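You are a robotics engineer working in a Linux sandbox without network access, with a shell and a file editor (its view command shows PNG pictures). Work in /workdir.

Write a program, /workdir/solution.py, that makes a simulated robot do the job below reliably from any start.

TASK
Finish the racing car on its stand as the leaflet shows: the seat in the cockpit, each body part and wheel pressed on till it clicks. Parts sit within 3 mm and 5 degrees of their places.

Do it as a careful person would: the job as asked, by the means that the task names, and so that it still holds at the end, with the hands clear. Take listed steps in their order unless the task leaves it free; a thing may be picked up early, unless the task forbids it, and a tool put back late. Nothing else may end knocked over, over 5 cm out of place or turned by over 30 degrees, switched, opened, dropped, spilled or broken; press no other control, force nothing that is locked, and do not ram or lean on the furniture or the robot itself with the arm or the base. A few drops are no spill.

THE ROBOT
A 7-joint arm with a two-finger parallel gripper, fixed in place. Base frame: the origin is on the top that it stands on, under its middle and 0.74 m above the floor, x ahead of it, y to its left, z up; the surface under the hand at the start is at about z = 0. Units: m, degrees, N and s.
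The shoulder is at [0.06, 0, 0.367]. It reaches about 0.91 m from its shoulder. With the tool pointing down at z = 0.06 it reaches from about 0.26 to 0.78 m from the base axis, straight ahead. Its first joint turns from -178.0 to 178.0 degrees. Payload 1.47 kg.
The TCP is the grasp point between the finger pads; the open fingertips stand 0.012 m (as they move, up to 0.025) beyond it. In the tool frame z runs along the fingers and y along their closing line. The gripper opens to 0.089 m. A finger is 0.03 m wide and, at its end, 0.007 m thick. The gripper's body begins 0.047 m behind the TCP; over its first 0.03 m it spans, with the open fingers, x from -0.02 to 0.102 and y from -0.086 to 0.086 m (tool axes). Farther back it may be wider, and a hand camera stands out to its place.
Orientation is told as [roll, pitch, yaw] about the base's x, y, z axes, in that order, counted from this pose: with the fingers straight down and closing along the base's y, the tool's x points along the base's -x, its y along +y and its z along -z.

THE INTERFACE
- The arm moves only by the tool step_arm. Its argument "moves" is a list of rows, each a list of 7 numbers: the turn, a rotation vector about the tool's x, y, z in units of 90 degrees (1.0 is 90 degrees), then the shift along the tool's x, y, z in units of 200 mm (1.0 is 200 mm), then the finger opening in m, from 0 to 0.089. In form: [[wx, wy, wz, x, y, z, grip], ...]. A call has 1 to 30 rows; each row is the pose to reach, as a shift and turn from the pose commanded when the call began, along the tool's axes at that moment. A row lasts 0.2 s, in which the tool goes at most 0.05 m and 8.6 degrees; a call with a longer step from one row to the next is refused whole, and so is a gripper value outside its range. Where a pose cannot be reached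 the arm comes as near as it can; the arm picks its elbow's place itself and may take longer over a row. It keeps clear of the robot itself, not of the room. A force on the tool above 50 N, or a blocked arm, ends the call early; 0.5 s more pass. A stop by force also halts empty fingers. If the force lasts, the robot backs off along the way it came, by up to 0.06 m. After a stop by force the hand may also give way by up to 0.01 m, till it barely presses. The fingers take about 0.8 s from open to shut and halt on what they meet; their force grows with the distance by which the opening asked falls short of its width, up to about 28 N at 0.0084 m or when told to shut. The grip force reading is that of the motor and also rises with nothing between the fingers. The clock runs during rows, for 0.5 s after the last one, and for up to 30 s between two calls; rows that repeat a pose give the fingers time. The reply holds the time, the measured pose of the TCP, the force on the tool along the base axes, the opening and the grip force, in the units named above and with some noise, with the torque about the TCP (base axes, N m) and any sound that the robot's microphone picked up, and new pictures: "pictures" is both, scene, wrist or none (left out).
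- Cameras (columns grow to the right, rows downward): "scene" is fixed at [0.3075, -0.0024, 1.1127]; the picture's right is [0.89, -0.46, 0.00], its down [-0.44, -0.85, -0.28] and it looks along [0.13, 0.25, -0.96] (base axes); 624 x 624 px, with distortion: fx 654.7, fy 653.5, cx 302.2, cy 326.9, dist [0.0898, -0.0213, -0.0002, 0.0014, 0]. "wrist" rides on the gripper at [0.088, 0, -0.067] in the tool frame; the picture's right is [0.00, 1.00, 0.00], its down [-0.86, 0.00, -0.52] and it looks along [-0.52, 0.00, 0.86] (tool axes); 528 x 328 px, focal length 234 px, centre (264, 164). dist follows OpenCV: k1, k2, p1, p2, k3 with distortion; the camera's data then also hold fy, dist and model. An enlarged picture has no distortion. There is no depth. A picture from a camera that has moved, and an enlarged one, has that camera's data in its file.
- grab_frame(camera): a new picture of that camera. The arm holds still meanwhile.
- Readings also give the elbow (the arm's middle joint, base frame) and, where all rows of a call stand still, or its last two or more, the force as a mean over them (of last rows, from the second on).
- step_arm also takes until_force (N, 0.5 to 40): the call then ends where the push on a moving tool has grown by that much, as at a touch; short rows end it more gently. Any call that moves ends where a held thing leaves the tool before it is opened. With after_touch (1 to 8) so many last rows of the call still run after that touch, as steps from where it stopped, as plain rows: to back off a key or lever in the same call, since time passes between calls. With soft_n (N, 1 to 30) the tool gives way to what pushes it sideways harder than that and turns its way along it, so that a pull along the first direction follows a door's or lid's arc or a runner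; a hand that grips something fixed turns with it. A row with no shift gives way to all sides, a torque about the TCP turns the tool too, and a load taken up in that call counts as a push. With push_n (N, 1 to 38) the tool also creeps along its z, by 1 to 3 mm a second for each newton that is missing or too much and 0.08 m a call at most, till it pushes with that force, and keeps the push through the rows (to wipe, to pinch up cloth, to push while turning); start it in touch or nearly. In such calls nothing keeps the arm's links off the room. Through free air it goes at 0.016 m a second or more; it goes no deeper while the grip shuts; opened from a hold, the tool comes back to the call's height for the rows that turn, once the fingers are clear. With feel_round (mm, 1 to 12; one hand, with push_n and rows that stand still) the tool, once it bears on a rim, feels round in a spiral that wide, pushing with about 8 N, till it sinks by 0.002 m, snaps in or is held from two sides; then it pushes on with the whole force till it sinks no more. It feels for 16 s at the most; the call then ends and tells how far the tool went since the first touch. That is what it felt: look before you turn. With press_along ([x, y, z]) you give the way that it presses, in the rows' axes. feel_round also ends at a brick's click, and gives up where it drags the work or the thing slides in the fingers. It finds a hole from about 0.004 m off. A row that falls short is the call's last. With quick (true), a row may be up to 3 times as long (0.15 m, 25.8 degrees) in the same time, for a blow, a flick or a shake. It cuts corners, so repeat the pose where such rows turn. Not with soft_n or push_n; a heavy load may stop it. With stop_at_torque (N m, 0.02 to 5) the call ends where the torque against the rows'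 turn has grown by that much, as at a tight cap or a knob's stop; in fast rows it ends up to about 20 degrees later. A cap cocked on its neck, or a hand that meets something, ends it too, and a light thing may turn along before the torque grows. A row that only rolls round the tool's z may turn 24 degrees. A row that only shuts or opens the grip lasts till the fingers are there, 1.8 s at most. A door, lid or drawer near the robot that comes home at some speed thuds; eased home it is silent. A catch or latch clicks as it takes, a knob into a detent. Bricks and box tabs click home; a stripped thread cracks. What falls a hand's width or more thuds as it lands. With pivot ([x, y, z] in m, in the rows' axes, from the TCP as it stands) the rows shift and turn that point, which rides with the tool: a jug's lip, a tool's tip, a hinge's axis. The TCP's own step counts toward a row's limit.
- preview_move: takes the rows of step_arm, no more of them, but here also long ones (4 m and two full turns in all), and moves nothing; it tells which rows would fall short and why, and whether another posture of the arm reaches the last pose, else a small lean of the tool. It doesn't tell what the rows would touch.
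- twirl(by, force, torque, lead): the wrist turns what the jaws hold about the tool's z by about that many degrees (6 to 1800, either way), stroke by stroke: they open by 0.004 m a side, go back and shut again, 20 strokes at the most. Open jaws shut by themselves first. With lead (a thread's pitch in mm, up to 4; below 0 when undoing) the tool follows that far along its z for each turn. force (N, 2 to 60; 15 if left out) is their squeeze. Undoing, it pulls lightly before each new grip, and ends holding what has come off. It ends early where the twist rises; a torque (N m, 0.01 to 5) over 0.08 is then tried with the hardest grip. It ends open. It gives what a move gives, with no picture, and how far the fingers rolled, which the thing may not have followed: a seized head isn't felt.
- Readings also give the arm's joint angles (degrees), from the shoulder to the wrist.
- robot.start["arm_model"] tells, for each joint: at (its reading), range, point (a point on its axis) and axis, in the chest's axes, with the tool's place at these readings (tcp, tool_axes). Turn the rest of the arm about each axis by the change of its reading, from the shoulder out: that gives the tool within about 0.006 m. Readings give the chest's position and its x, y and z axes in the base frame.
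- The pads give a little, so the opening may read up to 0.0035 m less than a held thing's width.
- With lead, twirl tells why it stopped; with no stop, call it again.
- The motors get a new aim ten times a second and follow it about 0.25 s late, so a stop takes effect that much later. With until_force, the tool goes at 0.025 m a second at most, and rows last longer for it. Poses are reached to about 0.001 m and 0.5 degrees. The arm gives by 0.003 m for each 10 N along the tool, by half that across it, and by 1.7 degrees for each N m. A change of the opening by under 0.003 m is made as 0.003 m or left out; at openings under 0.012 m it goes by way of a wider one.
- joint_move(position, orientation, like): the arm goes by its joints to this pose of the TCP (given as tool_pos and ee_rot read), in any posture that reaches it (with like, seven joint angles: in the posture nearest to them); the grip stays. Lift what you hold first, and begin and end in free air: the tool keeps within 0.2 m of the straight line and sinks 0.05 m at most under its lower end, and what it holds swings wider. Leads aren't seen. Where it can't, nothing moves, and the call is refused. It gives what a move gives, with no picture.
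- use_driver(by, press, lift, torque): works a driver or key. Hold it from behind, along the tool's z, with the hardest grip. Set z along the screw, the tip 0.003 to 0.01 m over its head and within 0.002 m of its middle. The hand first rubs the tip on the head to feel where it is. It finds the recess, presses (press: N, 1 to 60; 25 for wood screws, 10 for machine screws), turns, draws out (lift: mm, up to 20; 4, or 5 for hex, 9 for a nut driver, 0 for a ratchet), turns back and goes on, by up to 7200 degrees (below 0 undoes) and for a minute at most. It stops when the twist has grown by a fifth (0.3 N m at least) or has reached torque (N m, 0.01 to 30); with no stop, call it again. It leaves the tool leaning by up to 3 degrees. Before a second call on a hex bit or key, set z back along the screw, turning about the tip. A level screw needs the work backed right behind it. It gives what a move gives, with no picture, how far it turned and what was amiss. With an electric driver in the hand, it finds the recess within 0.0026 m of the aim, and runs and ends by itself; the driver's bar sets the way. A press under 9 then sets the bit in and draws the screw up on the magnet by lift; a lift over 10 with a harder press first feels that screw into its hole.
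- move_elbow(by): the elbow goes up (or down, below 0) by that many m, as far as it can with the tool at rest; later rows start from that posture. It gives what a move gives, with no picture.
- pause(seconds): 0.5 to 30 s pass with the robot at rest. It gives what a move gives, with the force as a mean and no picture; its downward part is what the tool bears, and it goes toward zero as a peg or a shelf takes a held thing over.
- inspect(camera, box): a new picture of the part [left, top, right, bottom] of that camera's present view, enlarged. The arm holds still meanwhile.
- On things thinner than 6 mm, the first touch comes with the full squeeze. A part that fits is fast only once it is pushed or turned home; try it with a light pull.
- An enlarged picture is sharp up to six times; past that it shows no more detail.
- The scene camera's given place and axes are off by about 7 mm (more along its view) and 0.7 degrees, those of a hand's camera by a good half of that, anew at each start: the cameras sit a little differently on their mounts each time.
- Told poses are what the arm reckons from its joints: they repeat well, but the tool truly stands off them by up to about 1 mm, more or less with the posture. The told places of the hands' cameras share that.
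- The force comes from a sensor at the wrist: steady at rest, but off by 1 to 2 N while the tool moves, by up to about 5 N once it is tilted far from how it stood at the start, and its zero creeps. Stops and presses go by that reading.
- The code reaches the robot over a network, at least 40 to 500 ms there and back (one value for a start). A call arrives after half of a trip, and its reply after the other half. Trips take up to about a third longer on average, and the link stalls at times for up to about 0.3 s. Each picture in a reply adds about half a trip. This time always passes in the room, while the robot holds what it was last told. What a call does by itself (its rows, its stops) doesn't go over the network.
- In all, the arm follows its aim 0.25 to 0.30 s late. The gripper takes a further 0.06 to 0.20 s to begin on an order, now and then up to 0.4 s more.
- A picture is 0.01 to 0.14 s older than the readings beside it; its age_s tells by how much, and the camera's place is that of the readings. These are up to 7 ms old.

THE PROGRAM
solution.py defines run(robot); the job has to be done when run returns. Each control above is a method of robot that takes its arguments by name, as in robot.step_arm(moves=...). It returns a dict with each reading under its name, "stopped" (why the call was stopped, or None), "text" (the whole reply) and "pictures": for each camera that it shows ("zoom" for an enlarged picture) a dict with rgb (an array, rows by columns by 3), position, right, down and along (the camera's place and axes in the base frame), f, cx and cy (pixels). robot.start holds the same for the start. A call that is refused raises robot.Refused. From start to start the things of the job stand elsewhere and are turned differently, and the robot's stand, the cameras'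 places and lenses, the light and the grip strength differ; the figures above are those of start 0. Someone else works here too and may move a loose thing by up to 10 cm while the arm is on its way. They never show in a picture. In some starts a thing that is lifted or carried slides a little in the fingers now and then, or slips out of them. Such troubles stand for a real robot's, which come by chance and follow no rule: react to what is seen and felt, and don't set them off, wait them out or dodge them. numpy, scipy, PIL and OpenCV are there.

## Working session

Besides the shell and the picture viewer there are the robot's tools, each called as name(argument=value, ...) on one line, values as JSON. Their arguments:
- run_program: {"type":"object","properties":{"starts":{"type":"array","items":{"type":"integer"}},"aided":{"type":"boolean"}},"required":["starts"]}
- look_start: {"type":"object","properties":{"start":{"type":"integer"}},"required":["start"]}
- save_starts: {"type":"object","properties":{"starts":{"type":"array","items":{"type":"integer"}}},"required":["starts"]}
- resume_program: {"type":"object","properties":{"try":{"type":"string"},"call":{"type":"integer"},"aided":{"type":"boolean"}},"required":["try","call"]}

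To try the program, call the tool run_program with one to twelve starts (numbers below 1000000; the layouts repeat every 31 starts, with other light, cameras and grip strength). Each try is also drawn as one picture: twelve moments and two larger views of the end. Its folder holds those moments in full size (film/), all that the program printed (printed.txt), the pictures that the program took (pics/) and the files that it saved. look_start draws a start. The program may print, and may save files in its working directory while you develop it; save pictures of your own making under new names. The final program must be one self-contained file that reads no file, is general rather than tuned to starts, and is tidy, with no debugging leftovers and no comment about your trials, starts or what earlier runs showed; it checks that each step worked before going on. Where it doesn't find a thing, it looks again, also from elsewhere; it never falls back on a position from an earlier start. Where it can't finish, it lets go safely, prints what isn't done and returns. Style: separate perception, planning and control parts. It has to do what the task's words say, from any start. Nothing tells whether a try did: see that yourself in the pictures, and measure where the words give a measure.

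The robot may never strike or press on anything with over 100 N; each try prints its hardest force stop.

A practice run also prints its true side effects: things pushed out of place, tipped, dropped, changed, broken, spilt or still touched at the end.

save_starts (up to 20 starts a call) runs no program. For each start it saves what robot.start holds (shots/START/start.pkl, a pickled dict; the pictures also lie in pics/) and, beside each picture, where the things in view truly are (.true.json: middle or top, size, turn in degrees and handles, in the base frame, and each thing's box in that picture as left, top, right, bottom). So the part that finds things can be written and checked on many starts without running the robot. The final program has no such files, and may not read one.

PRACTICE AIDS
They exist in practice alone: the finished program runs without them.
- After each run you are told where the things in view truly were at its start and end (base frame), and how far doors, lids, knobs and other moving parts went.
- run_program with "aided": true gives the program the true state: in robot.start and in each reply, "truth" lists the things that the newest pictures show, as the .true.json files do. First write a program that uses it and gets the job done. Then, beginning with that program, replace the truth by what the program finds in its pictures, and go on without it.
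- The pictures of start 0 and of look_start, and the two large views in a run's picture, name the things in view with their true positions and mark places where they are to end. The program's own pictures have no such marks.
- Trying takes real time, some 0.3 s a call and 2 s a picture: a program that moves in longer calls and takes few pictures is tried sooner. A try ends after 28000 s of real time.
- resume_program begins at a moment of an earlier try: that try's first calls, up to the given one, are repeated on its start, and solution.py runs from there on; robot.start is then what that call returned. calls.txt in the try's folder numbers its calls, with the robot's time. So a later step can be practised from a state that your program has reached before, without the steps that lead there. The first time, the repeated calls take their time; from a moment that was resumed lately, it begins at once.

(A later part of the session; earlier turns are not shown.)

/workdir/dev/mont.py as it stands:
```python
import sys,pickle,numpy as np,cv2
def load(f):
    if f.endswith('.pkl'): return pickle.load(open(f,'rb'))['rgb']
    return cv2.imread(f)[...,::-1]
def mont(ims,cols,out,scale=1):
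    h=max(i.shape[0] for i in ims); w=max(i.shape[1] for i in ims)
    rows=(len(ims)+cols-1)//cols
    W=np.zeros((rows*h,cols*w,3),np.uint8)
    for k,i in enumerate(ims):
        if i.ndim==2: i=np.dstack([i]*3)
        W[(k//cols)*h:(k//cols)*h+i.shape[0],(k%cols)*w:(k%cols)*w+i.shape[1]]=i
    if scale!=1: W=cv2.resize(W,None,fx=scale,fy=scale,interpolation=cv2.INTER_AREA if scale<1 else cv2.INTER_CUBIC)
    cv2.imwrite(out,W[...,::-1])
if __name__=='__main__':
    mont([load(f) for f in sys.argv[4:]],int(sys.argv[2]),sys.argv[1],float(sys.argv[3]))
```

```bash
cd /workdir; cat src/60_arm.py src/50_routes.py; dev/build.sh; wc -l solution.py; tail -5 solution.py
```

```text
# ======================================================================
# Control: the arm
# ======================================================================

class Trouble(Exception):
    """A move or a check that did not come out as planned."""


class NoWay(Trouble):
    """A move that can't be made, and so wasn't begun."""


class Arm:
    """Moves the tool through poses in the base frame, and keeps track of the pose last commanded."""

    def __init__(self, robot):
        self.robot = robot
        self.grip, self.squeezing, self.clicks = FULL_OPENING, False, 0
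        self.read(robot.start)

    def read(self, reply, aim=None):
        self.tool = tool_pose(reply["tool_pos"], reply["ee_rot"])
        self.joints = np.array(reply["joint angles"], float)
        self.opening = reply["gripper_width"]
        self.stopped = bool(reply["stopped"]) or "out of reach" in reply["text"]
        self.dropped = "left the tool" in (reply["stopped"] or "")
        self.clicks += any(line.startswith("heard") and ("snap" in line or "click" in line)
                           for line in reply["text"].splitlines())
        self.aim = self.tool if aim is None or self.stopped else aim

    def polar(self):
        """The present polar pose, its twist counted as the last joint stands."""
        spot = to_polar(self.aim)
        joint = self.joints[6] + 180
        spot[3] = joint + wrap(spot[3] - joint)
        return spot

    def wrist_flipped(self):
        return self.joints[5] < 0 or abs(self.joints[4]) > 115

    def rows(self, poses):
        rows, last = [], np.zeros(3)
        for goal in poses:
            step = inverse(self.aim) @ goal
            vector = rotation_vector(step)
            if vector @ last < -1:
                vector *= 1 - 2 * math.pi / np.linalg.norm(vector)
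            rows.append([*(vector / (math.pi / 2)).tolist(), *(step[:3, 3] / 0.2).tolist(), float(self.grip)])
            last = vector
        return rows

    def step(self, poses, **options):
        try:
            self.read(self.robot.step_arm(moves=self.rows(poses), **options), poses[-1])
        except self.robot.Refused as refusal:
            raise Trouble(f"a move was refused ({refusal})") from None
        if self.dropped and self.squeezing:
            raise Trouble("it slipped out of the fingers")

    def settle(self):
        """Gives the arm time to catch up, then counts on from where it stands if it still is off its aim."""
        while not agree(self.aim, self.tool, 1.5 * MM, 1.0):
            off = apart(self.aim, self.tool)[0]
            self.step([self.aim] * 2)
            if apart(self.aim, self.tool)[0] > off - MM:
                break
        if not agree(self.aim, self.tool, 1.5 * MM, 1.0):
            self.aim = self.tool

    def follow(self, poses, **options):
        """Runs through the poses; tells whether it came to their end."""
        for first in range(0, len(poses), 24):
            self.step(poses[first:first + 24], **options)
            if self.stopped:
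                return False
        self.settle()
        return not poses or agree(poses[-1], self.tool, 6 * MM, 2.5)

    def go(self, goal, speed=0.1, **options):
        return self.follow(line(self.aim, goal, 0.2 * speed), **options)

    def go_by(self, offset, speed=0.1, **options):
        return self.go(shift(offset) @ self.aim, speed, **options)

    def push(self, direction, force, reach=0.03):
        """Creeps along a direction till the tool meets that force and lets up; tells whether it met it."""
        self.step([shift(direction * reach * k / 30) @ self.aim for k in range(1, 31)], until_force=force)
        return self.stopped

    def feel(self, direction, width):
        """Feels round in a spiral so many mm wide while pushing lightly, till what is held sinks in."""
        self.step([self.aim] * 30, push_n=9.0, feel_round=width, press_along=(self.aim[:3, :3].T @ direction).tolist())
        self.aim = self.tool

    def wipe(self, offset, force):
        """Bears down with that force, and keeps it up while moving level by an offset."""
        for way in (np.zeros(3), offset):
            self.step([shift(way * k / 25) @ self.aim for k in range(1, 26)], push_n=force,
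                      press_along=(-self.aim[2, :3]).tolist())
            self.aim = self.tool

    def set_grip(self, opening):
        self.grip, self.squeezing = min(opening, FULL_OPENING), False
        self.step([self.aim] * 2)

    def squeeze(self, width, aslant=0.0):
        """Grips with the full force; tells whether something that wide, or wider for being aslant, is in the fingers.

        They are not told to shut, for their tips would then swing down onto the table if they missed."""
        self.set_grip(width - 14 * MM if width > 26 * MM else 0.0)
        self.step([self.aim] * 3)
        self.squeezing = True
        return -6 * MM < self.opening - width < 3 * MM + aslant

    def swing(self, goal, angles):
        """Goes to a pose by the joints, into the posture nearest to the angles; tells whether it could."""
        try:
            self.read(self.robot.joint_move(position=goal[:3, 3].tolist(), orientation=tool_angles(goal).tolist(),
                                            like=angles.tolist()), goal)
        except self.robot.Refused:
            return False
        self.settle()
        return not self.stopped

    def raise_elbow(self):
        with contextlib.suppress(self.robot.Refused):
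            self.read(self.robot.move_elbow(by=0.3), self.aim)

    def can_follow(self, poses):
        some = poses[::-1][::len(poses) // 30 + 1][::-1]
        try:
            return not some or "fall short" not in self.robot.preview_move(moves=self.rows(some))["text"]
        except self.robot.Refused:
            return False


# ======================================================================
# Planning: tool poses and the ways between them
# ======================================================================

POINTING_DOWN = pose(np.diag([-1.0, 1.0, -1.0]))
SHOULDER = np.array([0.06, 0.0, 0.367])
# How far the wrist may be from the shoulder, and how near to the upright through it.
WRIST_REACH, WRIST_NEAR = 0.642, 0.175
JOINT_MARGINS = np.array([3, 3, 3, 2, 3, 3, 12])
TRAVEL_HEIGHT, LOOKOUT_HEIGHT = 0.16, 0.42
OVER_PARTS, WHEEL_LIFT = 0.06, (AXLE_HEIGHT - 21) * MM


def tool_pose(position, angles):
    roll, pitch, yaw = angles
    return shift(position) @ turn(EZ, yaw) @ turn(EY, pitch) @ turn(EX, roll) @ POINTING_DOWN


def tool_angles(tool):
    axes = tool @ POINTING_DOWN
    return np.degrees([math.atan2(axes[2, 1], axes[2, 2]), -math.asin(axes[2, 0]), math.atan2(axes[1, 0], axes[0, 0])])


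def bearing(point):
    return math.degrees(math.atan2(point[1] - SHOULDER[1], point[0] - SHOULDER[0]))


def from_polar(azimuth, radius, height, twist, lean_side=0.0, lean_in=0.0):
    """A tool pose as the arm sees it. The last joint runs from end to end as the twist goes from 0 to 360."""
    lean = pose(rotation(np.radians([lean_side, lean_in, 0.0])))
    return (shift(*SHOULDER[:2], 0) @ turn(EZ, azimuth) @ shift(radius, 0, height) @ lean @ turn(EZ, -twist)
            @ POINTING_DOWN)


def to_polar(tool):
    azimuth = bearing(tool[:3, 3])
    axes = turn(EZ, -azimuth) @ tool @ POINTING_DOWN
    hinge, degrees = hinge_between(EZ, axes[:3, 2])
    lean = hinge * math.radians(degrees)
    twist = -heading(rotation(-lean) @ axes[:3, :3]) % 360
    return np.array([azimuth, math.dist(tool[:2, 3], SHOULDER[:2]), tool[2, 3], twist, *np.degrees(lean[:2])])


class Joints:
    """The arm's chain of joints, from the model that the robot gives."""

    def __init__(self, start):
        model = start["arm_model"]
        chest = pose(np.transpose(start["chest axes"]), start["chest position"])
        self.readings, self.limits = np.array(model["at"]), np.array(model["range"])
        self.points, self.axes = carry(chest, model["point"]), np.array(model["axis"]) @ chest[:3, :3].T
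        self.tool = chest @ pose(np.transpose(model["tool_axes"]), model["tcp"])

    def chain(self, angles):
        """The tool's pose, and a point on each joint's axis with that axis."""
        link, points, axes = np.eye(4), [], []
        for point, axis, change in zip(self.points, self.axes, np.radians(angles - self.readings)):
            points.append(carry(link, point))
            axes.append(link[:3, :3] @ axis)
            spin = rotation(axis * change)
            link = link @ pose(spin, point - spin @ point)
        return link @ self.tool, np.array(points), np.array(axes)

    def solve(self, tool):
        """Joint angles for a tool pose, with the elbow up and well inside every range; None if there are none."""
        azimuth, radius, _, twist, _, _ = to_polar(tool)
        angles = np.array([azimuth, 110 * radius - 40, 0, 205 - 190 * radius, 0, 35, twist - 180])
        for attempt in range(25):
            reached, points, axes = self.chain(angles)
            miss = np.r_[tool[:3, 3] - reached[:3, 3], 0.3 * rotation_vector(tool @ inverse(reached))]
            if np.linalg.norm(miss) < 0.5 * MM and attempt > 3:
                inside = (angles > self.limits[:, 0] + JOINT_MARGINS) & (angles < self.limits[:, 1] - JOINT_MARGINS)
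                wrist = points[4] - SHOULDER
                at_ease = math.hypot(*wrist) < WRIST_REACH and math.hypot(*wrist[:2]) > WRIST_NEAR
                return angles if inside.all() and at_ease else None
            rates = np.r_[np.cross(axes, reached[:3, 3] - points).T, 0.3 * axes.T]
            undo = rates.T @ np.linalg.inv(rates @ rates.T + 1e-4 * np.eye(6))
            settle = -np.radians(angles) * [0, 0, 0.5, 0, 0.1, 0, 0] * (attempt < 12)
            change = undo @ (miss - rates @ settle) + settle
            angles = angles + np.degrees(change) * min(1.0, 0.4 / np.abs(change).max())
        return None


def line(start, goal, stride=0.045, sweep=8.0):
    """Poses along the straight way, without the first."""
    distance, angle = apart(start, goal)
    count = max(1, math.ceil(distance / stride), math.ceil(angle / sweep))
    step = inverse(start) @ goal
    six = np.r_[step[:3, 3], rotation_vector(step)]
    return [start @ nudge(six * k / count) for k in range(1, count + 1)]


def arc(start, goal, stride):
    """Poses along the way round the robot between two polar poses, without the first."""
    fine = [from_polar(*spot) for spot in np.linspace(start, goal, 13)]
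    steps = np.array([apart(a, b) for a, b in zip(fine, fine[1:])])
    count = math.ceil(12 * (steps.max(0) / [stride, 7.8]).max())
    return [from_polar(*spot) for spot in np.linspace(start, goal, count + 1)[1:]]


def room(poses, opening, load, obstacles, enough):
    """The least gap that the hand and its load (a body in the tool's axes) keep along the poses."""
    for tool in poses:
        enough = hand(tool, opening).gap(obstacles, enough)
        if load is not None:
            enough = load.at(tool @ load.pose).gap(obstacles, enough)
        if enough < 0:
            break
    return enough


def high_enough(lows):
    """Whether the hand's solids at these heights stay off the table: the fingertips by a hair, the rest by more."""
    return (lows.min(0) > 0.5 * MM) & (np.delete(lows, FINGER_ENDS, axis=0).min(0) > 6 * MM)


def over_table(tool, opening):
    return high_enough(hand(tool, opening).lows[:, 2])


def carrying_height(load, tools):
    """The least height for the TCP on the way with a load.

    Parts pass over whatever may lie loose on the table. Wheels come last, when the table is bare, and go at the
    height of their axles, for the farther one falls the faster it rolls off."""
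    hang = max(tool[2, 3] - load.at(tool @ load.pose).low[2] for tool in tools)
    return hang + (WHEEL_LIFT if is_wheel(load) else OVER_PARTS)


def route(start, goal, opening, load, obstacles):
    """Poses from one polar pose up, round the robot and down to another, as low as leaves room; None if none does."""
    def raised(spot, height, nearest=0.0, farthest=1.0, aside=0):
        return np.r_[spot[0] + aside, np.clip(spot[1], nearest, farthest), max(spot[2], height), spot[3:]]

    heights, stride = [TRAVEL_HEIGHT, 0.22, 0.28, 0.36], 0.044
    if load is not None:
        lowest = carrying_height(load, [from_polar(*start), from_polar(*goal)])
        heights = [*np.arange(lowest, TRAVEL_HEIGHT, 0.02), *np.maximum(heights, lowest)]
        stride = 0.012 if is_wheel(load) else 0.02
    near = np.abs(start - goal)[[0, 3]].max() < 25
    for margin, aside, height in itertools.product((0.012, 0.004), (0, -12, 12), heights):
        first, last = (raised(spot, min(height, max(TRAVEL_HEIGHT, heights[0]))) for spot in (start, goal))
        ways = [[first, last]] if near else []
        ways += [[first, *(raised(spot, height, 0.3, farthest, aside) for spot in (start, goal)), last]
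                 for farthest in (0.66, 0.5, 0.42, 0.34) if height < 0.3 or farthest < 0.45]
        for way in ways:
            middle = [tool for a, b in zip(way, way[1:]) for tool in arc(a, b, stride)]
            if room([from_polar(*first)] + middle, opening, load, obstacles, margin) >= margin:
                return arc(start, first, stride) + middle + arc(last, goal, stride)
    return None
2176 solution.py
    except Exception as trouble:
        print(f"Stopped: {trouble}")
    builder.stand_clear()
    left = [where.title for where in builder.eyes.to_do]
    print("Not done: " + ", ".join(left) if left else "Done: the car is finished")
```

run_program(starts=[59,60,78,79,80,81,82,83,84,86,87,116])

```text
start 59: the program ran to its end; ended at 808 s after 551 calls; force stops 0; side effects: none; picture: runs/076_start59/film.png
truly, at the start (base frame, m): racing seat middle [0.493, -0.136, 0.018], turned 11.0 degrees; front aerofoil middle [0.27, -0.083, 0.008], turned -129.0 degrees; nose cone middle [0.3, -0.387, 0.009], turned -17.0 degrees; left side pod middle [0.188, -0.065, 0.012], turned 151.0 degrees; right side pod middle [0.538, -0.386, 0.012], turned 35.0 degrees; engine cowl middle [0.511, -0.247, 0.018], turned -177.0 degrees; tail spoiler middle [0.486, -0.424, 0.021], turned 146.0 degrees; yellow-ringed slick tyre middle [0.34, 0.049, 0.024], turned -45.0 degrees; red-ringed slick tyre middle [0.287, 0.102, 0.024], turned -45.0 degrees; yellow-ringed slick tyre middle [0.572, -0.183, 0.024], turned -45.0 degrees; red-ringed slick tyre middle [0.626, -0.237, 0.024], turned -45.0 degrees; car leaflet middle [0.663, -0.001, 0.133], turned -45.0 degrees
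truly, at the end (base frame, m): racing seat middle [0.403, -0.121, 0.056], turned -45.0 degrees; front aerofoil middle [0.321, -0.203, 0.041], turned -45.0 degrees; nose cone middle [0.35, -0.173, 0.059], turned -45.0 degrees; left side pod middle [0.407, -0.076, 0.046], turned -45.0 degrees; right side pod middle [0.447, -0.117, 0.046], turned -45.0 degrees; engine cowl middle [0.454, -0.069, 0.068], turned -45.0 degrees; tail spoiler middle [0.504, -0.019, 0.071], turned -45.0 degrees; yellow-ringed slick tyre middle [0.32, -0.132, 0.05], turned -135.0 degrees; red-ringed slick tyre middle [0.445, -0.008, 0.05], turned -135.0 degrees; yellow-ringed slick tyre middle [0.391, -0.203, 0.05], turned 45.0 degrees; red-ringed slick tyre middle [0.515, -0.078, 0.05], turned -135.0 degrees; car leaflet middle [0.663, -0.001, 0.133], turned -45.0 degrees
left side pod: it slipped out of the fingers
left side pod: it has been moved
tail spoiler: it slipped out of the fingers
right rear wheel: it has shifted in the fingers
Done: the car is finished

start 60: the program ran to its end; ended at 634 s after 438 calls; force stops 0; side effects: none; picture: runs/076_start60/film.png
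truly, at the start (base frame, m): racing seat middle [0.314, -0.112, 0.018], turned -29.0 degrees; front aerofoil middle [0.356, 0.047, 0.008], turned -28.0 degrees; nose cone middle [0.373, -0.168, 0.009], turned 24.0 degrees; left side pod middle [0.243, 0.082, 0.012], turned -14.0 degrees; right side pod middle [0.703, -0.244, 0.012], turned -69.0 degrees; engine cowl middle [0.281, -0.043, 0.018], turned -83.0 degrees; tail spoiler middle [0.548, -0.114, 0.021], turned 50.0 degrees; yellow-ringed slick tyre middle [0.375, 0.155, 0.024], turned -45.0 degrees; red-ringed slick tyre middle [0.322, 0.208, 0.024], turned -45.0 degrees; yellow-ringed slick tyre middle [0.607, -0.077, 0.024], turned -45.0 degrees; red-ringed slick tyre middle [0.661, -0.131, 0.024], turned -45.0 degrees; car leaflet middle [0.651, 0.113, 0.133], turned -51.0 degrees
truly, at the end (base frame, m): racing seat middle [0.439, -0.014, 0.056], turned -45.0 degrees; front aerofoil middle [0.356, -0.097, 0.041], turned -44.0 degrees; nose cone middle [0.386, -0.067, 0.059], turned -45.0 degrees; left side pod middle [0.442, 0.03, 0.046], turned -45.0 degrees; right side pod middle [0.482, -0.011, 0.046], turned -45.0 degrees; engine cowl middle [0.49, 0.037, 0.068], turned -45.0 degrees; tail spoiler middle [0.539, 0.087, 0.071], turned -45.0 degrees; yellow-ringed slick tyre middle [0.355, -0.026, 0.05], turned 45.0 degrees; red-ringed slick tyre middle [0.48, 0.098, 0.05], turned -135.0 degrees; yellow-ringed slick tyre middle [0.427, -0.097, 0.05], turned 45.0 degrees; red-ringed slick tyre middle [0.551, 0.028, 0.05], turned 45.0 degrees; car leaflet middle [0.651, 0.113, 0.133], turned -51.0 degrees
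Done: the car is finished

start 78: the program ran to its end; ended at 754 s after 399 calls; force stops 0; side effects: none; picture: runs/076_start78/film.png
truly, at the start (base frame, m): racing seat middle [0.675, 0.24, 0.018], turned 26.0 degrees; front aerofoil middle [0.071, 0.395, 0.008], turned -126.0 degrees; nose cone middle [0.258, 0.089, 0.009], turned 130.0 degrees; left side pod middle [0.387, 0.15, 0.012], turned -119.0 degrees; right side pod middle [0.695, 0.063, 0.012], turned -167.0 degrees; engine cowl middle [0.498, 0.02, 0.018], turned 75.0 degrees; tail spoiler middle [0.572, 0.205, 0.021], turned 116.0 degrees; yellow-ringed slick tyre middle [0.256, 0.325, 0.024], turned 0.0 degrees; red-ringed slick tyre middle [0.18, 0.325, 0.024], turned 0.0 degrees; yellow-ringed slick tyre middle [0.584, 0.325, 0.024], turned 0.0 degrees; red-ringed slick tyre middle [0.66, 0.325, 0.024], turned 0.0 degrees
truly, at the end (base frame, m): racing seat middle [0.42, 0.249, 0.056], turned 0.0 degrees; front aerofoil middle [0.42, 0.133, 0.041], turned 0.0 degrees; nose cone middle [0.42, 0.175, 0.059], turned 0.0 degrees; left side pod middle [0.392, 0.283, 0.046], turned 0.0 degrees; right side pod middle [0.449, 0.283, 0.046], turned 0.0 degrees; engine cowl middle [0.42, 0.322, 0.068], turned 0.0 degrees; tail spoiler middle [0.42, 0.392, 0.071], turned 0.0 degrees; yellow-ringed slick tyre middle [0.37, 0.183, 0.05], turned 90.0 degrees; red-ringed slick tyre middle [0.371, 0.359, 0.05], turned -90.0 degrees; yellow-ringed slick tyre middle [0.471, 0.183, 0.05], turned 90.0 degrees; car leaflet middle [0.486, 0.523, 0.133], turned 4.0 degrees; gear spacer middle [-0.002, 0.235, 0.004], turned 0.0 degrees
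Done: the car is finished

start 79: the program ran to its end; ended at 594 s after 417 calls; force stops 0; side effects: none; picture: runs/076_start79/film.png
truly, at the start (base frame, m): racing seat middle [0.529, 0.261, 0.018], turned -90.0 degrees; front aerofoil middle [0.248, 0.306, 0.008], turned -67.0 degrees; nose cone middle [0.563, 0.17, 0.009], turned 70.0 degrees; left side pod middle [0.143, 0.254, 0.012], turned -81.0 degrees; right side pod middle [0.456, 0.039, 0.012], turned 104.0 degrees; engine cowl middle [0.459, 0.173, 0.018], turned -25.0 degrees; tail spoiler middle [0.336, 0.02, 0.021], turned 155.0 degrees; yellow-ringed slick tyre middle [0.156, 0.325, 0.024], turned 0.0 degrees; red-ringed slick tyre middle [0.08, 0.325, 0.024], turned 0.0 degrees; yellow-ringed slick tyre middle [0.484, 0.325, 0.024], turned 0.0 degrees; red-ringed slick tyre middle [0.56, 0.325, 0.024], turned 0.0 degrees; car leaflet middle [0.313, 0.498, 0.133], turned -7.0 degrees
truly, at the end (base frame, m): racing seat middle [0.32, 0.25, 0.056], turned 0.0 degrees; front aerofoil middle [0.32, 0.133, 0.041], turned 0.0 degrees; nose cone middle [0.32, 0.175, 0.059], turned 0.0 degrees; left side pod middle [0.292, 0.283, 0.046], turned 0.0 degrees; right side pod middle [0.349, 0.283, 0.046], turned 1.0 degrees; engine cowl middle [0.32, 0.322, 0.068], turned 0.0 degrees; tail spoiler middle [0.32, 0.392, 0.071], turned 0.0 degrees; yellow-ringed slick tyre middle [0.27, 0.183, 0.05], turned 90.0 degrees; red-ringed slick tyre middle [0.271, 0.359, 0.05], turned -90.0 degrees; yellow-ringed slick tyre middle [0.371, 0.183, 0.05], turned -90.0 degrees; red-ringed slick tyre middle [0.37, 0.359, 0.05], turned -91.0 degrees; car leaflet middle [0.313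, 0.498, 0.133], turned -7.0 degrees
Done: the car is finished

start 80: the program ran to its end; ended at 673 s after 403 calls; force stops 0; side effects: none; picture: runs/076_start80/film.png
truly, at the start (base frame, m): racing seat middle [0.505, 0.376, 0.018], turned -87.0 degrees; front aerofoil middle [0.259, 0.104, 0.008], turned 74.0 degrees; nose cone middle [0.607, 0.132, 0.009], turned -92.0 degrees; left side pod middle [0.312, 0.382, 0.012], turned 91.0 degrees; right side pod middle [0.583, 0.395, 0.012], turned 179.0 degrees; engine cowl middle [0.533, 0.222, 0.018], turned 9.0 degrees; tail spoiler middle [0.722, 0.089, 0.021], turned -141.0 degrees; yellow-ringed slick tyre middle [0.206, 0.325, 0.024], turned 0.0 degrees; red-ringed slick tyre middle [0.13, 0.325, 0.024], turned 0.0 degrees; yellow-ringed slick tyre middle [0.534, 0.325, 0.024], turned 0.0 degrees; red-ringed slick tyre middle [0.61, 0.325, 0.024], turned 0.0 degrees
truly, at the end (base frame, m): racing seat middle [0.37, 0.25, 0.056], turned 0.0 degrees; front aerofoil middle [0.37, 0.133, 0.041], turned 0.0 degrees; nose cone middle [0.37, 0.175, 0.059], turned 0.0 degrees; left side pod middle [0.341, 0.283, 0.046], turned 1.0 degrees; right side pod middle [0.399, 0.283, 0.046], turned -1.0 degrees; engine cowl middle [0.37, 0.322, 0.068], turned 0.0 degrees; tail spoiler middle [0.37, 0.393, 0.071], turned 0.0 degrees; yellow-ringed slick tyre middle [0.319, 0.183, 0.05], turned 90.0 degrees; red-ringed slick tyre middle [0.32, 0.359, 0.05], turned -90.0 degrees; yellow-ringed slick tyre middle [0.421, 0.183, 0.05], turned 90.0 degrees; red-ringed slick tyre middle [0.42, 0.359, 0.05], turned -90.0 degrees; car leaflet middle [0.336, 0.528, 0.133], turned 1.0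 degrees
Done: the car is finished

start 81: the program ran to its end; ended at 659 s after 439 calls; force stops 0; side effects: none; picture: runs/076_start81/film.png
truly, at the start (base frame, m): racing seat middle [0.286, 0.249, 0.018], turned -131.0 degrees; front aerofoil middle [0.392, 0.145, 0.008], turned -105.0 degrees; nose cone middle [0.771, 0.225, 0.009], turned -14.0 degrees; left side pod middle [0.211, 0.195, 0.012], turned 147.0 degrees; right side pod middle [0.466, 0.418, 0.012], turned 2.0 degrees; engine cowl middle [0.583, 0.251, 0.018], turned -150.0 degrees; tail spoiler middle [0.525, 0.405, 0.021], turned -139.0 degrees; yellow-ringed slick tyre middle [0.256, 0.375, 0.024], turned 0.0 degrees; red-ringed slick tyre middle [0.18, 0.375, 0.024], turned 0.0 degrees; yellow-ringed slick tyre middle [0.584, 0.375, 0.024], turned 0.0 degrees; red-ringed slick tyre middle [0.66, 0.375, 0.024], turned 0.0 degrees
truly, at the end (base frame, m): racing seat middle [0.42, 0.299, 0.056], turned 0.0 degrees; front aerofoil middle [0.42, 0.183, 0.041], turned 0.0 degrees; nose cone middle [0.42, 0.225, 0.059], turned 0.0 degrees; left side pod middle [0.392, 0.333, 0.046], turned 0.0 degrees; right side pod middle [0.449, 0.333, 0.046], turned 0.0 degrees; engine cowl middle [0.42, 0.372, 0.068], turned 0.0 degrees; tail spoiler middle [0.42, 0.442, 0.071], turned 0.0 degrees; yellow-ringed slick tyre middle [0.37, 0.233, 0.05], turned 90.0 degrees; red-ringed slick tyre middle [0.371, 0.409, 0.05], turned 90.0 degrees; yellow-ringed slick tyre middle [0.471, 0.233, 0.05], turned -90.0 degrees; red-ringed slick tyre middle [0.47, 0.409, 0.05], turned 97.0 degrees; car leaflet middle [0.401, 0.576, 0.133], turned 2.0 degrees; gear spacer middle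 [-0.002, 0.285, 0.004], turned 0.0 degrees
nose cone: it has been moved
Done: the car is finished

start 82: the program ran to its end; ended at 544 s after 381 calls; force stops 0; side effects: none; picture: runs/076_start82/film.png
truly, at the start (base frame, m): racing seat middle [0.33, 0.296, 0.018], turned 70.0 degrees; front aerofoil middle [0.447, 0.099, 0.008], turned 45.0 degrees; nose cone middle [0.682, 0.199, 0.009], turned -69.0 degrees; left side pod middle [0.391, 0.424, 0.012], turned -48.0 degrees; right side pod middle [0.561, 0.333, 0.012], turned 53.0 degrees; engine cowl middle [0.345, 0.217, 0.018], turned -116.0 degrees; tail spoiler middle [0.783, 0.224, 0.021], turned 79.0 degrees; yellow-ringed slick tyre middle [0.306, 0.375, 0.024], turned 0.0 degrees; red-ringed slick tyre middle [0.23, 0.375, 0.024], turned 0.0 degrees; yellow-ringed slick tyre middle [0.634, 0.375, 0.024], turned 0.0 degrees; red-ringed slick tyre middle [0.71, 0.375, 0.024], turned 0.0 degrees; car leaflet middle [0.352, 0.585, 0.133], turned 1.0 degrees; gear spacer middle [0.048, 0.285, 0.004], turned 0.0 degrees; bearing bridge middle [-0.016, 0.365, 0.006], turned 0.0 degrees; thumb nut middle [-0.01, 0.285, 0.007], turned 180.0 degrees; thumb nut middle [-0.07, 0.285, 0.007], turned 180.0 degrees
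truly, at the end (base frame, m): racing seat middle [0.47, 0.3, 0.056], turned 0.0 degrees; front aerofoil middle [0.47, 0.183, 0.041], turned 0.0 degrees; nose cone middle [0.47, 0.225, 0.059], turned 0.0 degrees; left side pod middle [0.442, 0.333, 0.046], turned 0.0 degrees; right side pod middle [0.499, 0.333, 0.046], turned 1.0 degrees; engine cowl middle [0.47, 0.372, 0.068], turned 0.0 degrees; tail spoiler middle [0.47, 0.442, 0.071], turned 0.0 degrees; yellow-ringed slick tyre middle [0.42, 0.233, 0.05], turned 90.0 degrees; red-ringed slick tyre middle [0.421, 0.409, 0.05], turned 90.0 degrees; yellow-ringed slick tyre middle [0.521, 0.233, 0.05], turned -90.0 degrees; red-ringed slick tyre middle [0.52, 0.409, 0.05], turned -90.0 degrees; car leaflet middle [0.352, 0.585, 0.133], turned 1.0 degrees; gear spacer middle [0.048, 0.285, 0.004], turned 0.0 degrees; coupling cup middle [0.01, 0.215, 0.014], turned 180.0 degrees; thumb nut middle [-0.01, 0.285, 0.007], turned 180.0 degrees; bearing bridge middle [-0.016, 0.365, 0.006], turned 0.0 degrees
Done: the car is finished

start 83: the program ran to its end; ended at 586 s after 405 calls; force stops 0; side effects: none; picture: runs/076_start83/film.png
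truly, at the start (base frame, m): racing seat middle [0.503, 0.362, 0.018], turned 118.0 degrees; front aerofoil middle [0.229, 0.181, 0.008], turned -179.0 degrees; nose cone middle [0.635, 0.255, 0.009], turned -76.0 degrees; left side pod middle [0.147, 0.526, 0.012], turned -108.0 degrees; right side pod middle [0.53, 0.226, 0.012], turned -91.0 degrees; engine cowl middle [0.332, 0.273, 0.018], turned 179.0 degrees; tail spoiler middle [0.536, 0.101, 0.021], turned -141.0 degrees; yellow-ringed slick tyre middle [0.256, 0.375, 0.024], turned 0.0 degrees; red-ringed slick tyre middle [0.18, 0.375, 0.024], turned 0.0 degrees; yellow-ringed slick tyre middle [0.584, 0.375, 0.024], turned 0.0 degrees; red-ringed slick tyre middle [0.66, 0.375, 0.024], turned 0.0 degrees
truly, at the end (base frame, m): racing seat middle [0.42, 0.3, 0.056], turned 0.0 degrees; front aerofoil middle [0.42, 0.183, 0.041], turned 0.0 degrees; nose cone middle [0.42, 0.225, 0.059], turned 0.0 degrees; left side pod middle [0.392, 0.333, 0.046], turned 0.0 degrees; right side pod middle [0.449, 0.333, 0.046], turned 0.0 degrees; engine cowl middle [0.42, 0.372, 0.068], turned 0.0 degrees; tail spoiler middle [0.42, 0.442, 0.071], turned 0.0 degrees; yellow-ringed slick tyre middle [0.37, 0.233, 0.05], turned 90.0 degrees; red-ringed slick tyre middle [0.371, 0.409, 0.05], turned 90.0 degrees; yellow-ringed slick tyre middle [0.471, 0.233, 0.05], turned 90.0 degrees; red-ringed slick tyre middle [0.47, 0.409, 0.05], turned 90.0 degrees; car leaflet middle [0.422, 0.585, 0.133], turned -1.0 degrees
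Done: the car is finished

start 84: the program ran to its end; ended at 661 s after 450 calls; force stops 0; side effects: none; picture: runs/076_start84/film.png
truly, at the start (base frame, m): racing seat middle [0.557, 0.213, 0.018], turned 131.0 degrees; front aerofoil middle [0.282, 0.035, 0.008], turned -162.0 degrees; nose cone middle [0.467, 0.139, 0.009], turned -141.0 degrees; left side pod middle [0.051, 0.398, 0.012], turned -86.0 degrees; right side pod middle [0.612, 0.432, 0.012], turned 4.0 degrees; engine cowl middle [0.169, 0.206, 0.018], turned -4.0 degrees; tail spoiler middle [0.673, 0.259, 0.021], turned 156.0 degrees; yellow-ringed slick tyre middle [0.156, 0.325, 0.024], turned 0.0 degrees; red-ringed slick tyre middle [0.08, 0.325, 0.024], turned 0.0 degrees; yellow-ringed slick tyre middle [0.484, 0.325, 0.024], turned 0.0 degrees; red-ringed slick tyre middle [0.56, 0.325, 0.024], turned 0.0 degrees; car leaflet middle [0.312, 0.508, 0.133], turned 1.0 degrees
truly, at the end (base frame, m): racing seat middle [0.32, 0.25, 0.056], turned 0.0 degrees; front aerofoil middle [0.32, 0.133, 0.041], turned 0.0 degrees; nose cone middle [0.32, 0.175, 0.059], turned 0.0 degrees; left side pod middle [0.292, 0.283, 0.046], turned 0.0 degrees; right side pod middle [0.349, 0.283, 0.046], turned 1.0 degrees; engine cowl middle [0.32, 0.322, 0.068], turned 1.0 degrees; tail spoiler middle [0.32, 0.392, 0.071], turned 0.0 degrees; yellow-ringed slick tyre middle [0.27, 0.183, 0.05], turned 90.0 degrees; red-ringed slick tyre middle [0.271, 0.359, 0.05], turned -90.0 degrees; yellow-ringed slick tyre middle [0.371, 0.183, 0.05], turned 90.0 degrees; red-ringed slick tyre middle [0.37, 0.359, 0.05], turned 90.0 degrees; car leaflet middle [0.312,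 0.508, 0.133], turned 1.0 degrees
Done: the car is finished

start 86: the program ran to its end; ended at 826 s after 449 calls; force stops 0; side effects: none; picture: runs/076_start86/film.png
truly, at the start (base frame, m): racing seat middle [0.425, 0.142, 0.018], turned -176.0 degrees; front aerofoil middle [0.112, 0.29, 0.008], turned -13.0 degrees; nose cone middle [0.422, 0.258, 0.009], turned -150.0 degrees; left side pod middle [0.259, 0.059, 0.012], turned -166.0 degrees; right side pod middle [0.664, 0.257, 0.012], turned -137.0 degrees; engine cowl middle [0.253, 0.263, 0.018], turned 8.0 degrees; tail spoiler middle [0.539, 0.229, 0.021], turned -49.0 degrees; yellow-ringed slick tyre middle [0.156, 0.375, 0.024], turned 0.0 degrees; red-ringed slick tyre middle [0.08, 0.375, 0.024], turned 0.0 degrees; yellow-ringed slick tyre middle [0.484, 0.375, 0.024], turned 0.0 degrees; red-ringed slick tyre middle [0.56, 0.375, 0.024], turned 0.0 degrees
truly, at the end (base frame, m): racing seat middle [0.32, 0.3, 0.056], turned 0.0 degrees; front aerofoil middle [0.32, 0.183, 0.041], turned 0.0 degrees; nose cone middle [0.32, 0.225, 0.059], turned 0.0 degrees; left side pod middle [0.292, 0.333, 0.046], turned 0.0 degrees; right side pod middle [0.349, 0.333, 0.046], turned 0.0 degrees; engine cowl middle [0.32, 0.372, 0.068], turned 0.0 degrees; tail spoiler middle [0.32, 0.442, 0.071], turned 0.0 degrees; yellow-ringed slick tyre middle [0.27, 0.233, 0.05], turned -90.0 degrees; red-ringed slick tyre middle [0.271, 0.409, 0.05], turned 91.0 degrees; yellow-ringed slick tyre middle [0.371, 0.233, 0.05], turned 92.0 degrees; red-ringed slick tyre middle [0.37, 0.409, 0.05], turned 90.0 degrees; car leaflet middle [0.188, 0.571, 0.133], turned 4.0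 degrees
tail spoiler: it slipped out of the fingers
Done: the car is finished

start 87: the program ran to its end; ended at 616 s after 412 calls; force stops 0; side effects: none; picture: runs/076_start87/film.png
truly, at the start (base frame, m): racing seat middle [0.62, 0.177, 0.018], turned 100.0 degrees; front aerofoil middle [0.219, 0.264, 0.008], turned -94.0 degrees; nose cone middle [0.5, 0.306, 0.009], turned -165.0 degrees; left side pod middle [0.301, 0.296, 0.012], turned -23.0 degrees; right side pod middle [0.295, 0.143, 0.012], turned -73.0 degrees; engine cowl middle [0.069, 0.432, 0.018], turned 137.0 degrees; tail spoiler middle [0.628, 0.29, 0.021], turned -179.0 degrees; yellow-ringed slick tyre middle [0.256, 0.375, 0.024], turned 0.0 degrees; red-ringed slick tyre middle [0.18, 0.375, 0.024], turned 0.0 degrees; yellow-ringed slick tyre middle [0.584, 0.375, 0.024], turned 0.0 degrees; red-ringed slick tyre middle [0.66, 0.375, 0.024], turned 0.0 degrees
truly, at the end (base frame, m): racing seat middle [0.42, 0.3, 0.056], turned 0.0 degrees; front aerofoil middle [0.42, 0.183, 0.041], turned 0.0 degrees; nose cone middle [0.42, 0.225, 0.059], turned 0.0 degrees; left side pod middle [0.392, 0.333, 0.046], turned 0.0 degrees; right side pod middle [0.449, 0.333, 0.046], turned 0.0 degrees; engine cowl middle [0.42, 0.372, 0.068], turned 0.0 degrees; tail spoiler middle [0.42, 0.442, 0.071], turned 0.0 degrees; yellow-ringed slick tyre middle [0.37, 0.233, 0.05], turned -90.0 degrees; red-ringed slick tyre middle [0.371, 0.409, 0.05], turned 90.0 degrees; yellow-ringed slick tyre middle [0.471, 0.233, 0.05], turned 90.0 degrees; red-ringed slick tyre middle [0.47, 0.409, 0.05], turned 90.0 degrees; car leaflet middle [0.371, 0.564, 0.133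], turned 3.0 degrees; gear spacer middle [-0.002, 0.285, 0.004], turned 0.0 degrees
left front wheel: it has shifted in the fingers
Done: the car is finished

start 116: the program ran to its end; ended at 941 s after 557 calls; force stops 1, the hardest at 50 N; side effects: none; picture: runs/076_start116/film.png
truly, at the start (base frame, m): racing seat middle [0.036, -0.246, 0.018], turned -15.0 degrees; front aerofoil middle [-0.026, -0.309, 0.008], turned -1.0 degrees; nose cone middle [0.233, -0.159, 0.009], turned 76.0 degrees; left side pod middle [0.11, -0.174, 0.012], turned 116.0 degrees; right side pod middle [0.155, -0.367, 0.012], turned 115.0 degrees; engine cowl middle [0.258, -0.361, 0.018], turned -72.0 degrees; tail spoiler middle [0.029, -0.398, 0.021], turned 2.0 degrees; yellow-ringed slick tyre middle [0.275, -0.106, 0.024], turned -90.0 degrees; red-ringed slick tyre middle [0.275, -0.03, 0.024], turned -90.0 degrees; yellow-ringed slick tyre middle [0.275, -0.434, 0.024], turned -90.0 degrees; red-ringed slick tyre middle [0.275, -0.51, 0.024], turned -90.0 degrees; car leaflet middle [0.443, -0.217, 0.133], turned -84.0 degrees
truly, at the end (base frame, m): racing seat middle [0.2, -0.27, 0.056], turned -90.0 degrees; front aerofoil middle [0.084, -0.27, 0.041], turned -90.0 degrees; nose cone middle [0.126, -0.27, 0.059], turned -90.0 degrees; left side pod middle [0.234, -0.241, 0.046], turned -90.0 degrees; right side pod middle [0.234, -0.298, 0.046], turned -90.0 degrees; engine cowl middle [0.273, -0.27, 0.068], turned -90.0 degrees; tail spoiler middle [0.343, -0.27, 0.071], turned -90.0 degrees; yellow-ringed slick tyre middle [0.133, -0.219, 0.05], turned -180.0 degrees; red-ringed slick tyre middle [0.309, -0.22, 0.05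], turned -180.0 degrees; yellow-ringed slick tyre middle [0.133, -0.32, 0.05], turned 0.0 degrees; red-ringed slick tyre middle [0.309, -0.319, 0.05], turned 179.0 degrees; car leaflet middle [0.443, -0.217, 0.133], turned -84.0 degrees
front aerofoil: it slipped out of the fingers
nose cone: it has turned in the fingers
nose cone: it has turned in the fingers
Done: the car is finished
```

View /workdir/runs/076_start78/film.png

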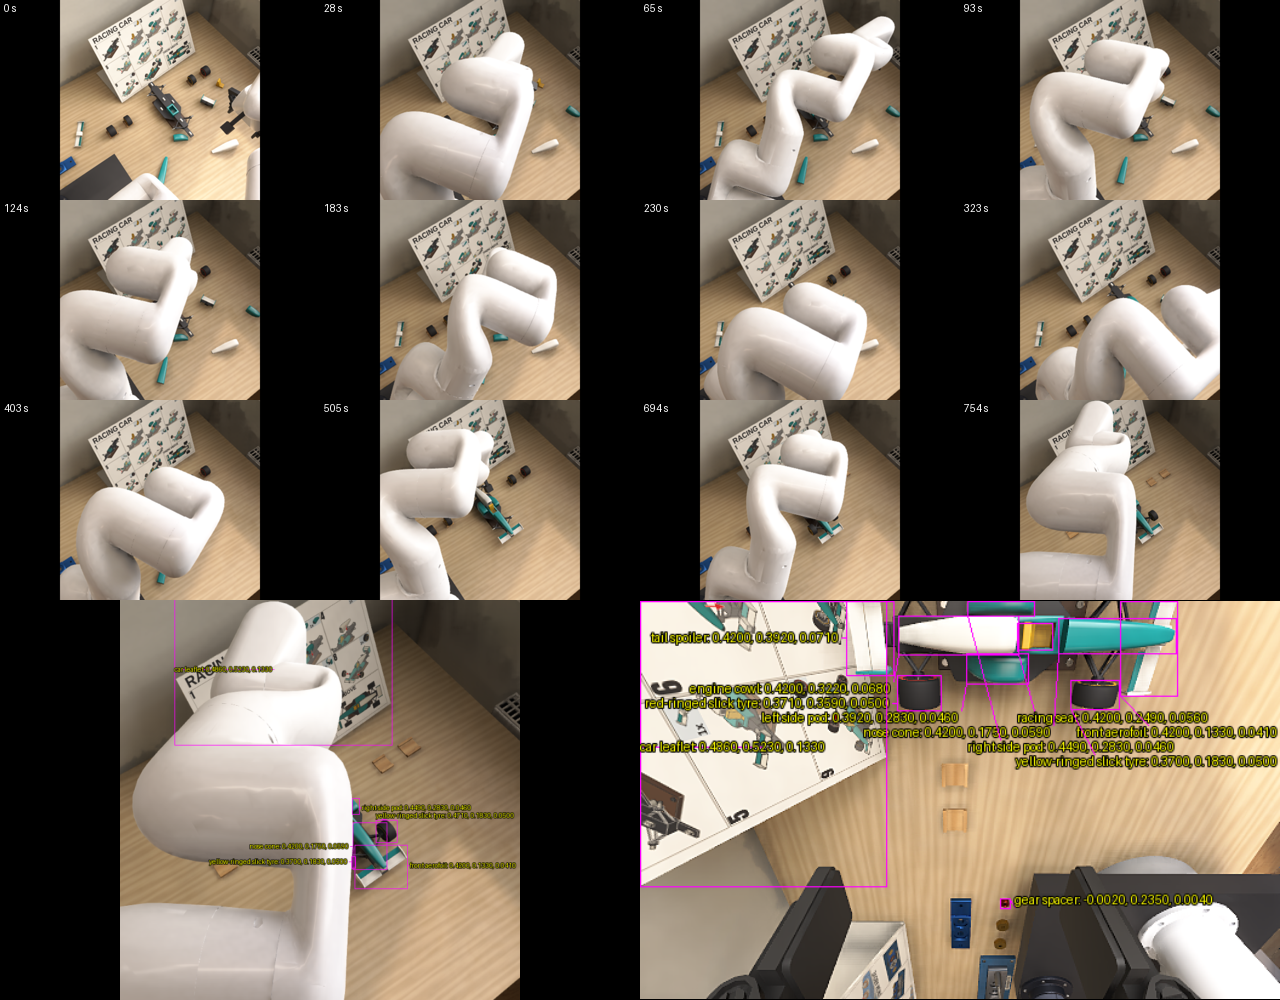

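```bash
cd /workdir; cp solution.py dev/solution_v6c.py; ls runs/076_start81 runs/076_start81/film; ls runs/076_start81/pics | tail -8; grep -n -i "force\b.*stop\|stopped" runs/076_start116/calls.txt | head; tail -30 runs/076_start81/calls.txt
```

```text
runs/076_start81:
calls.txt
film
film.png
pics
printed.txt
solution.py

runs/076_start81/film:
00_0s.png
01_27s.png
02_50s.png
03_90s.png
04_122s.png
05_157s.png
06_199s.png
07_249s.png
08_311s.png
09_424s.png
10_540s.png
11_659s.png
464_zoom.json
464_zoom.png
468_zoom.json
468_zoom.png
471_zoom.json
471_zoom.png
481_zoom.json
481_zoom.png
410 619.8 s inspect
411 620.0 s grab_frame
412 620.3 s preview_move
413 622.2 s step_arm
414 622.3 s inspect
415 623.9 s step_arm
416 624.9 s step_arm
417 626.4 s step_arm
418 627.9 s step_arm
419 629.1 s step_arm
420 629.3 s inspect
421 631.2 s step_arm
422 631.3 s preview_move
423 635.0 s step_arm
424 635.1 s inspect
425 636.5 s step_arm
426 636.6 s inspect
427 638.0 s step_arm
428 640.6 s step_arm
429 643.6 s step_arm
430 645.3 s step_arm
431 649.7 s step_arm
432 650.9 s step_arm
433 651.8 s step_arm
434 654.3 s step_arm
435 655.9 s step_arm
436 656.0 s inspect
437 656.3 s preview_move
438 658.0 s step_arm
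439 659.0 s step_arm
```

```bash
cd /workdir; for s in 78 81; do ls runs/076_start$s/pics/*zoom.png | tail -8 | tr '\n' ' '; echo; done; cd dev; timeout 60 python3 mont.py ../v/a.png 4 0.6 $(ls ../runs/076_start78/pics/*zoom.png | tail -8) $(ls ../runs/076_start81/pics/*zoom.png | tail -8)
```

```text
runs/076_start78/pics/405_zoom.png runs/076_start78/pics/416_zoom.png runs/076_start78/pics/421_zoom.png runs/076_start78/pics/425_zoom.png runs/076_start78/pics/430_zoom.png runs/076_start78/pics/434_zoom.png runs/076_start78/pics/436_zoom.png runs/076_start78/pics/446_zoom.png 
runs/076_start81/pics/440_zoom.png runs/076_start81/pics/450_zoom.png runs/076_start81/pics/454_zoom.png runs/076_start81/pics/458_zoom.png runs/076_start81/pics/464_zoom.png runs/076_start81/pics/468_zoom.png runs/076_start81/pics/471_zoom.png runs/076_start81/pics/481_zoom.png 
```

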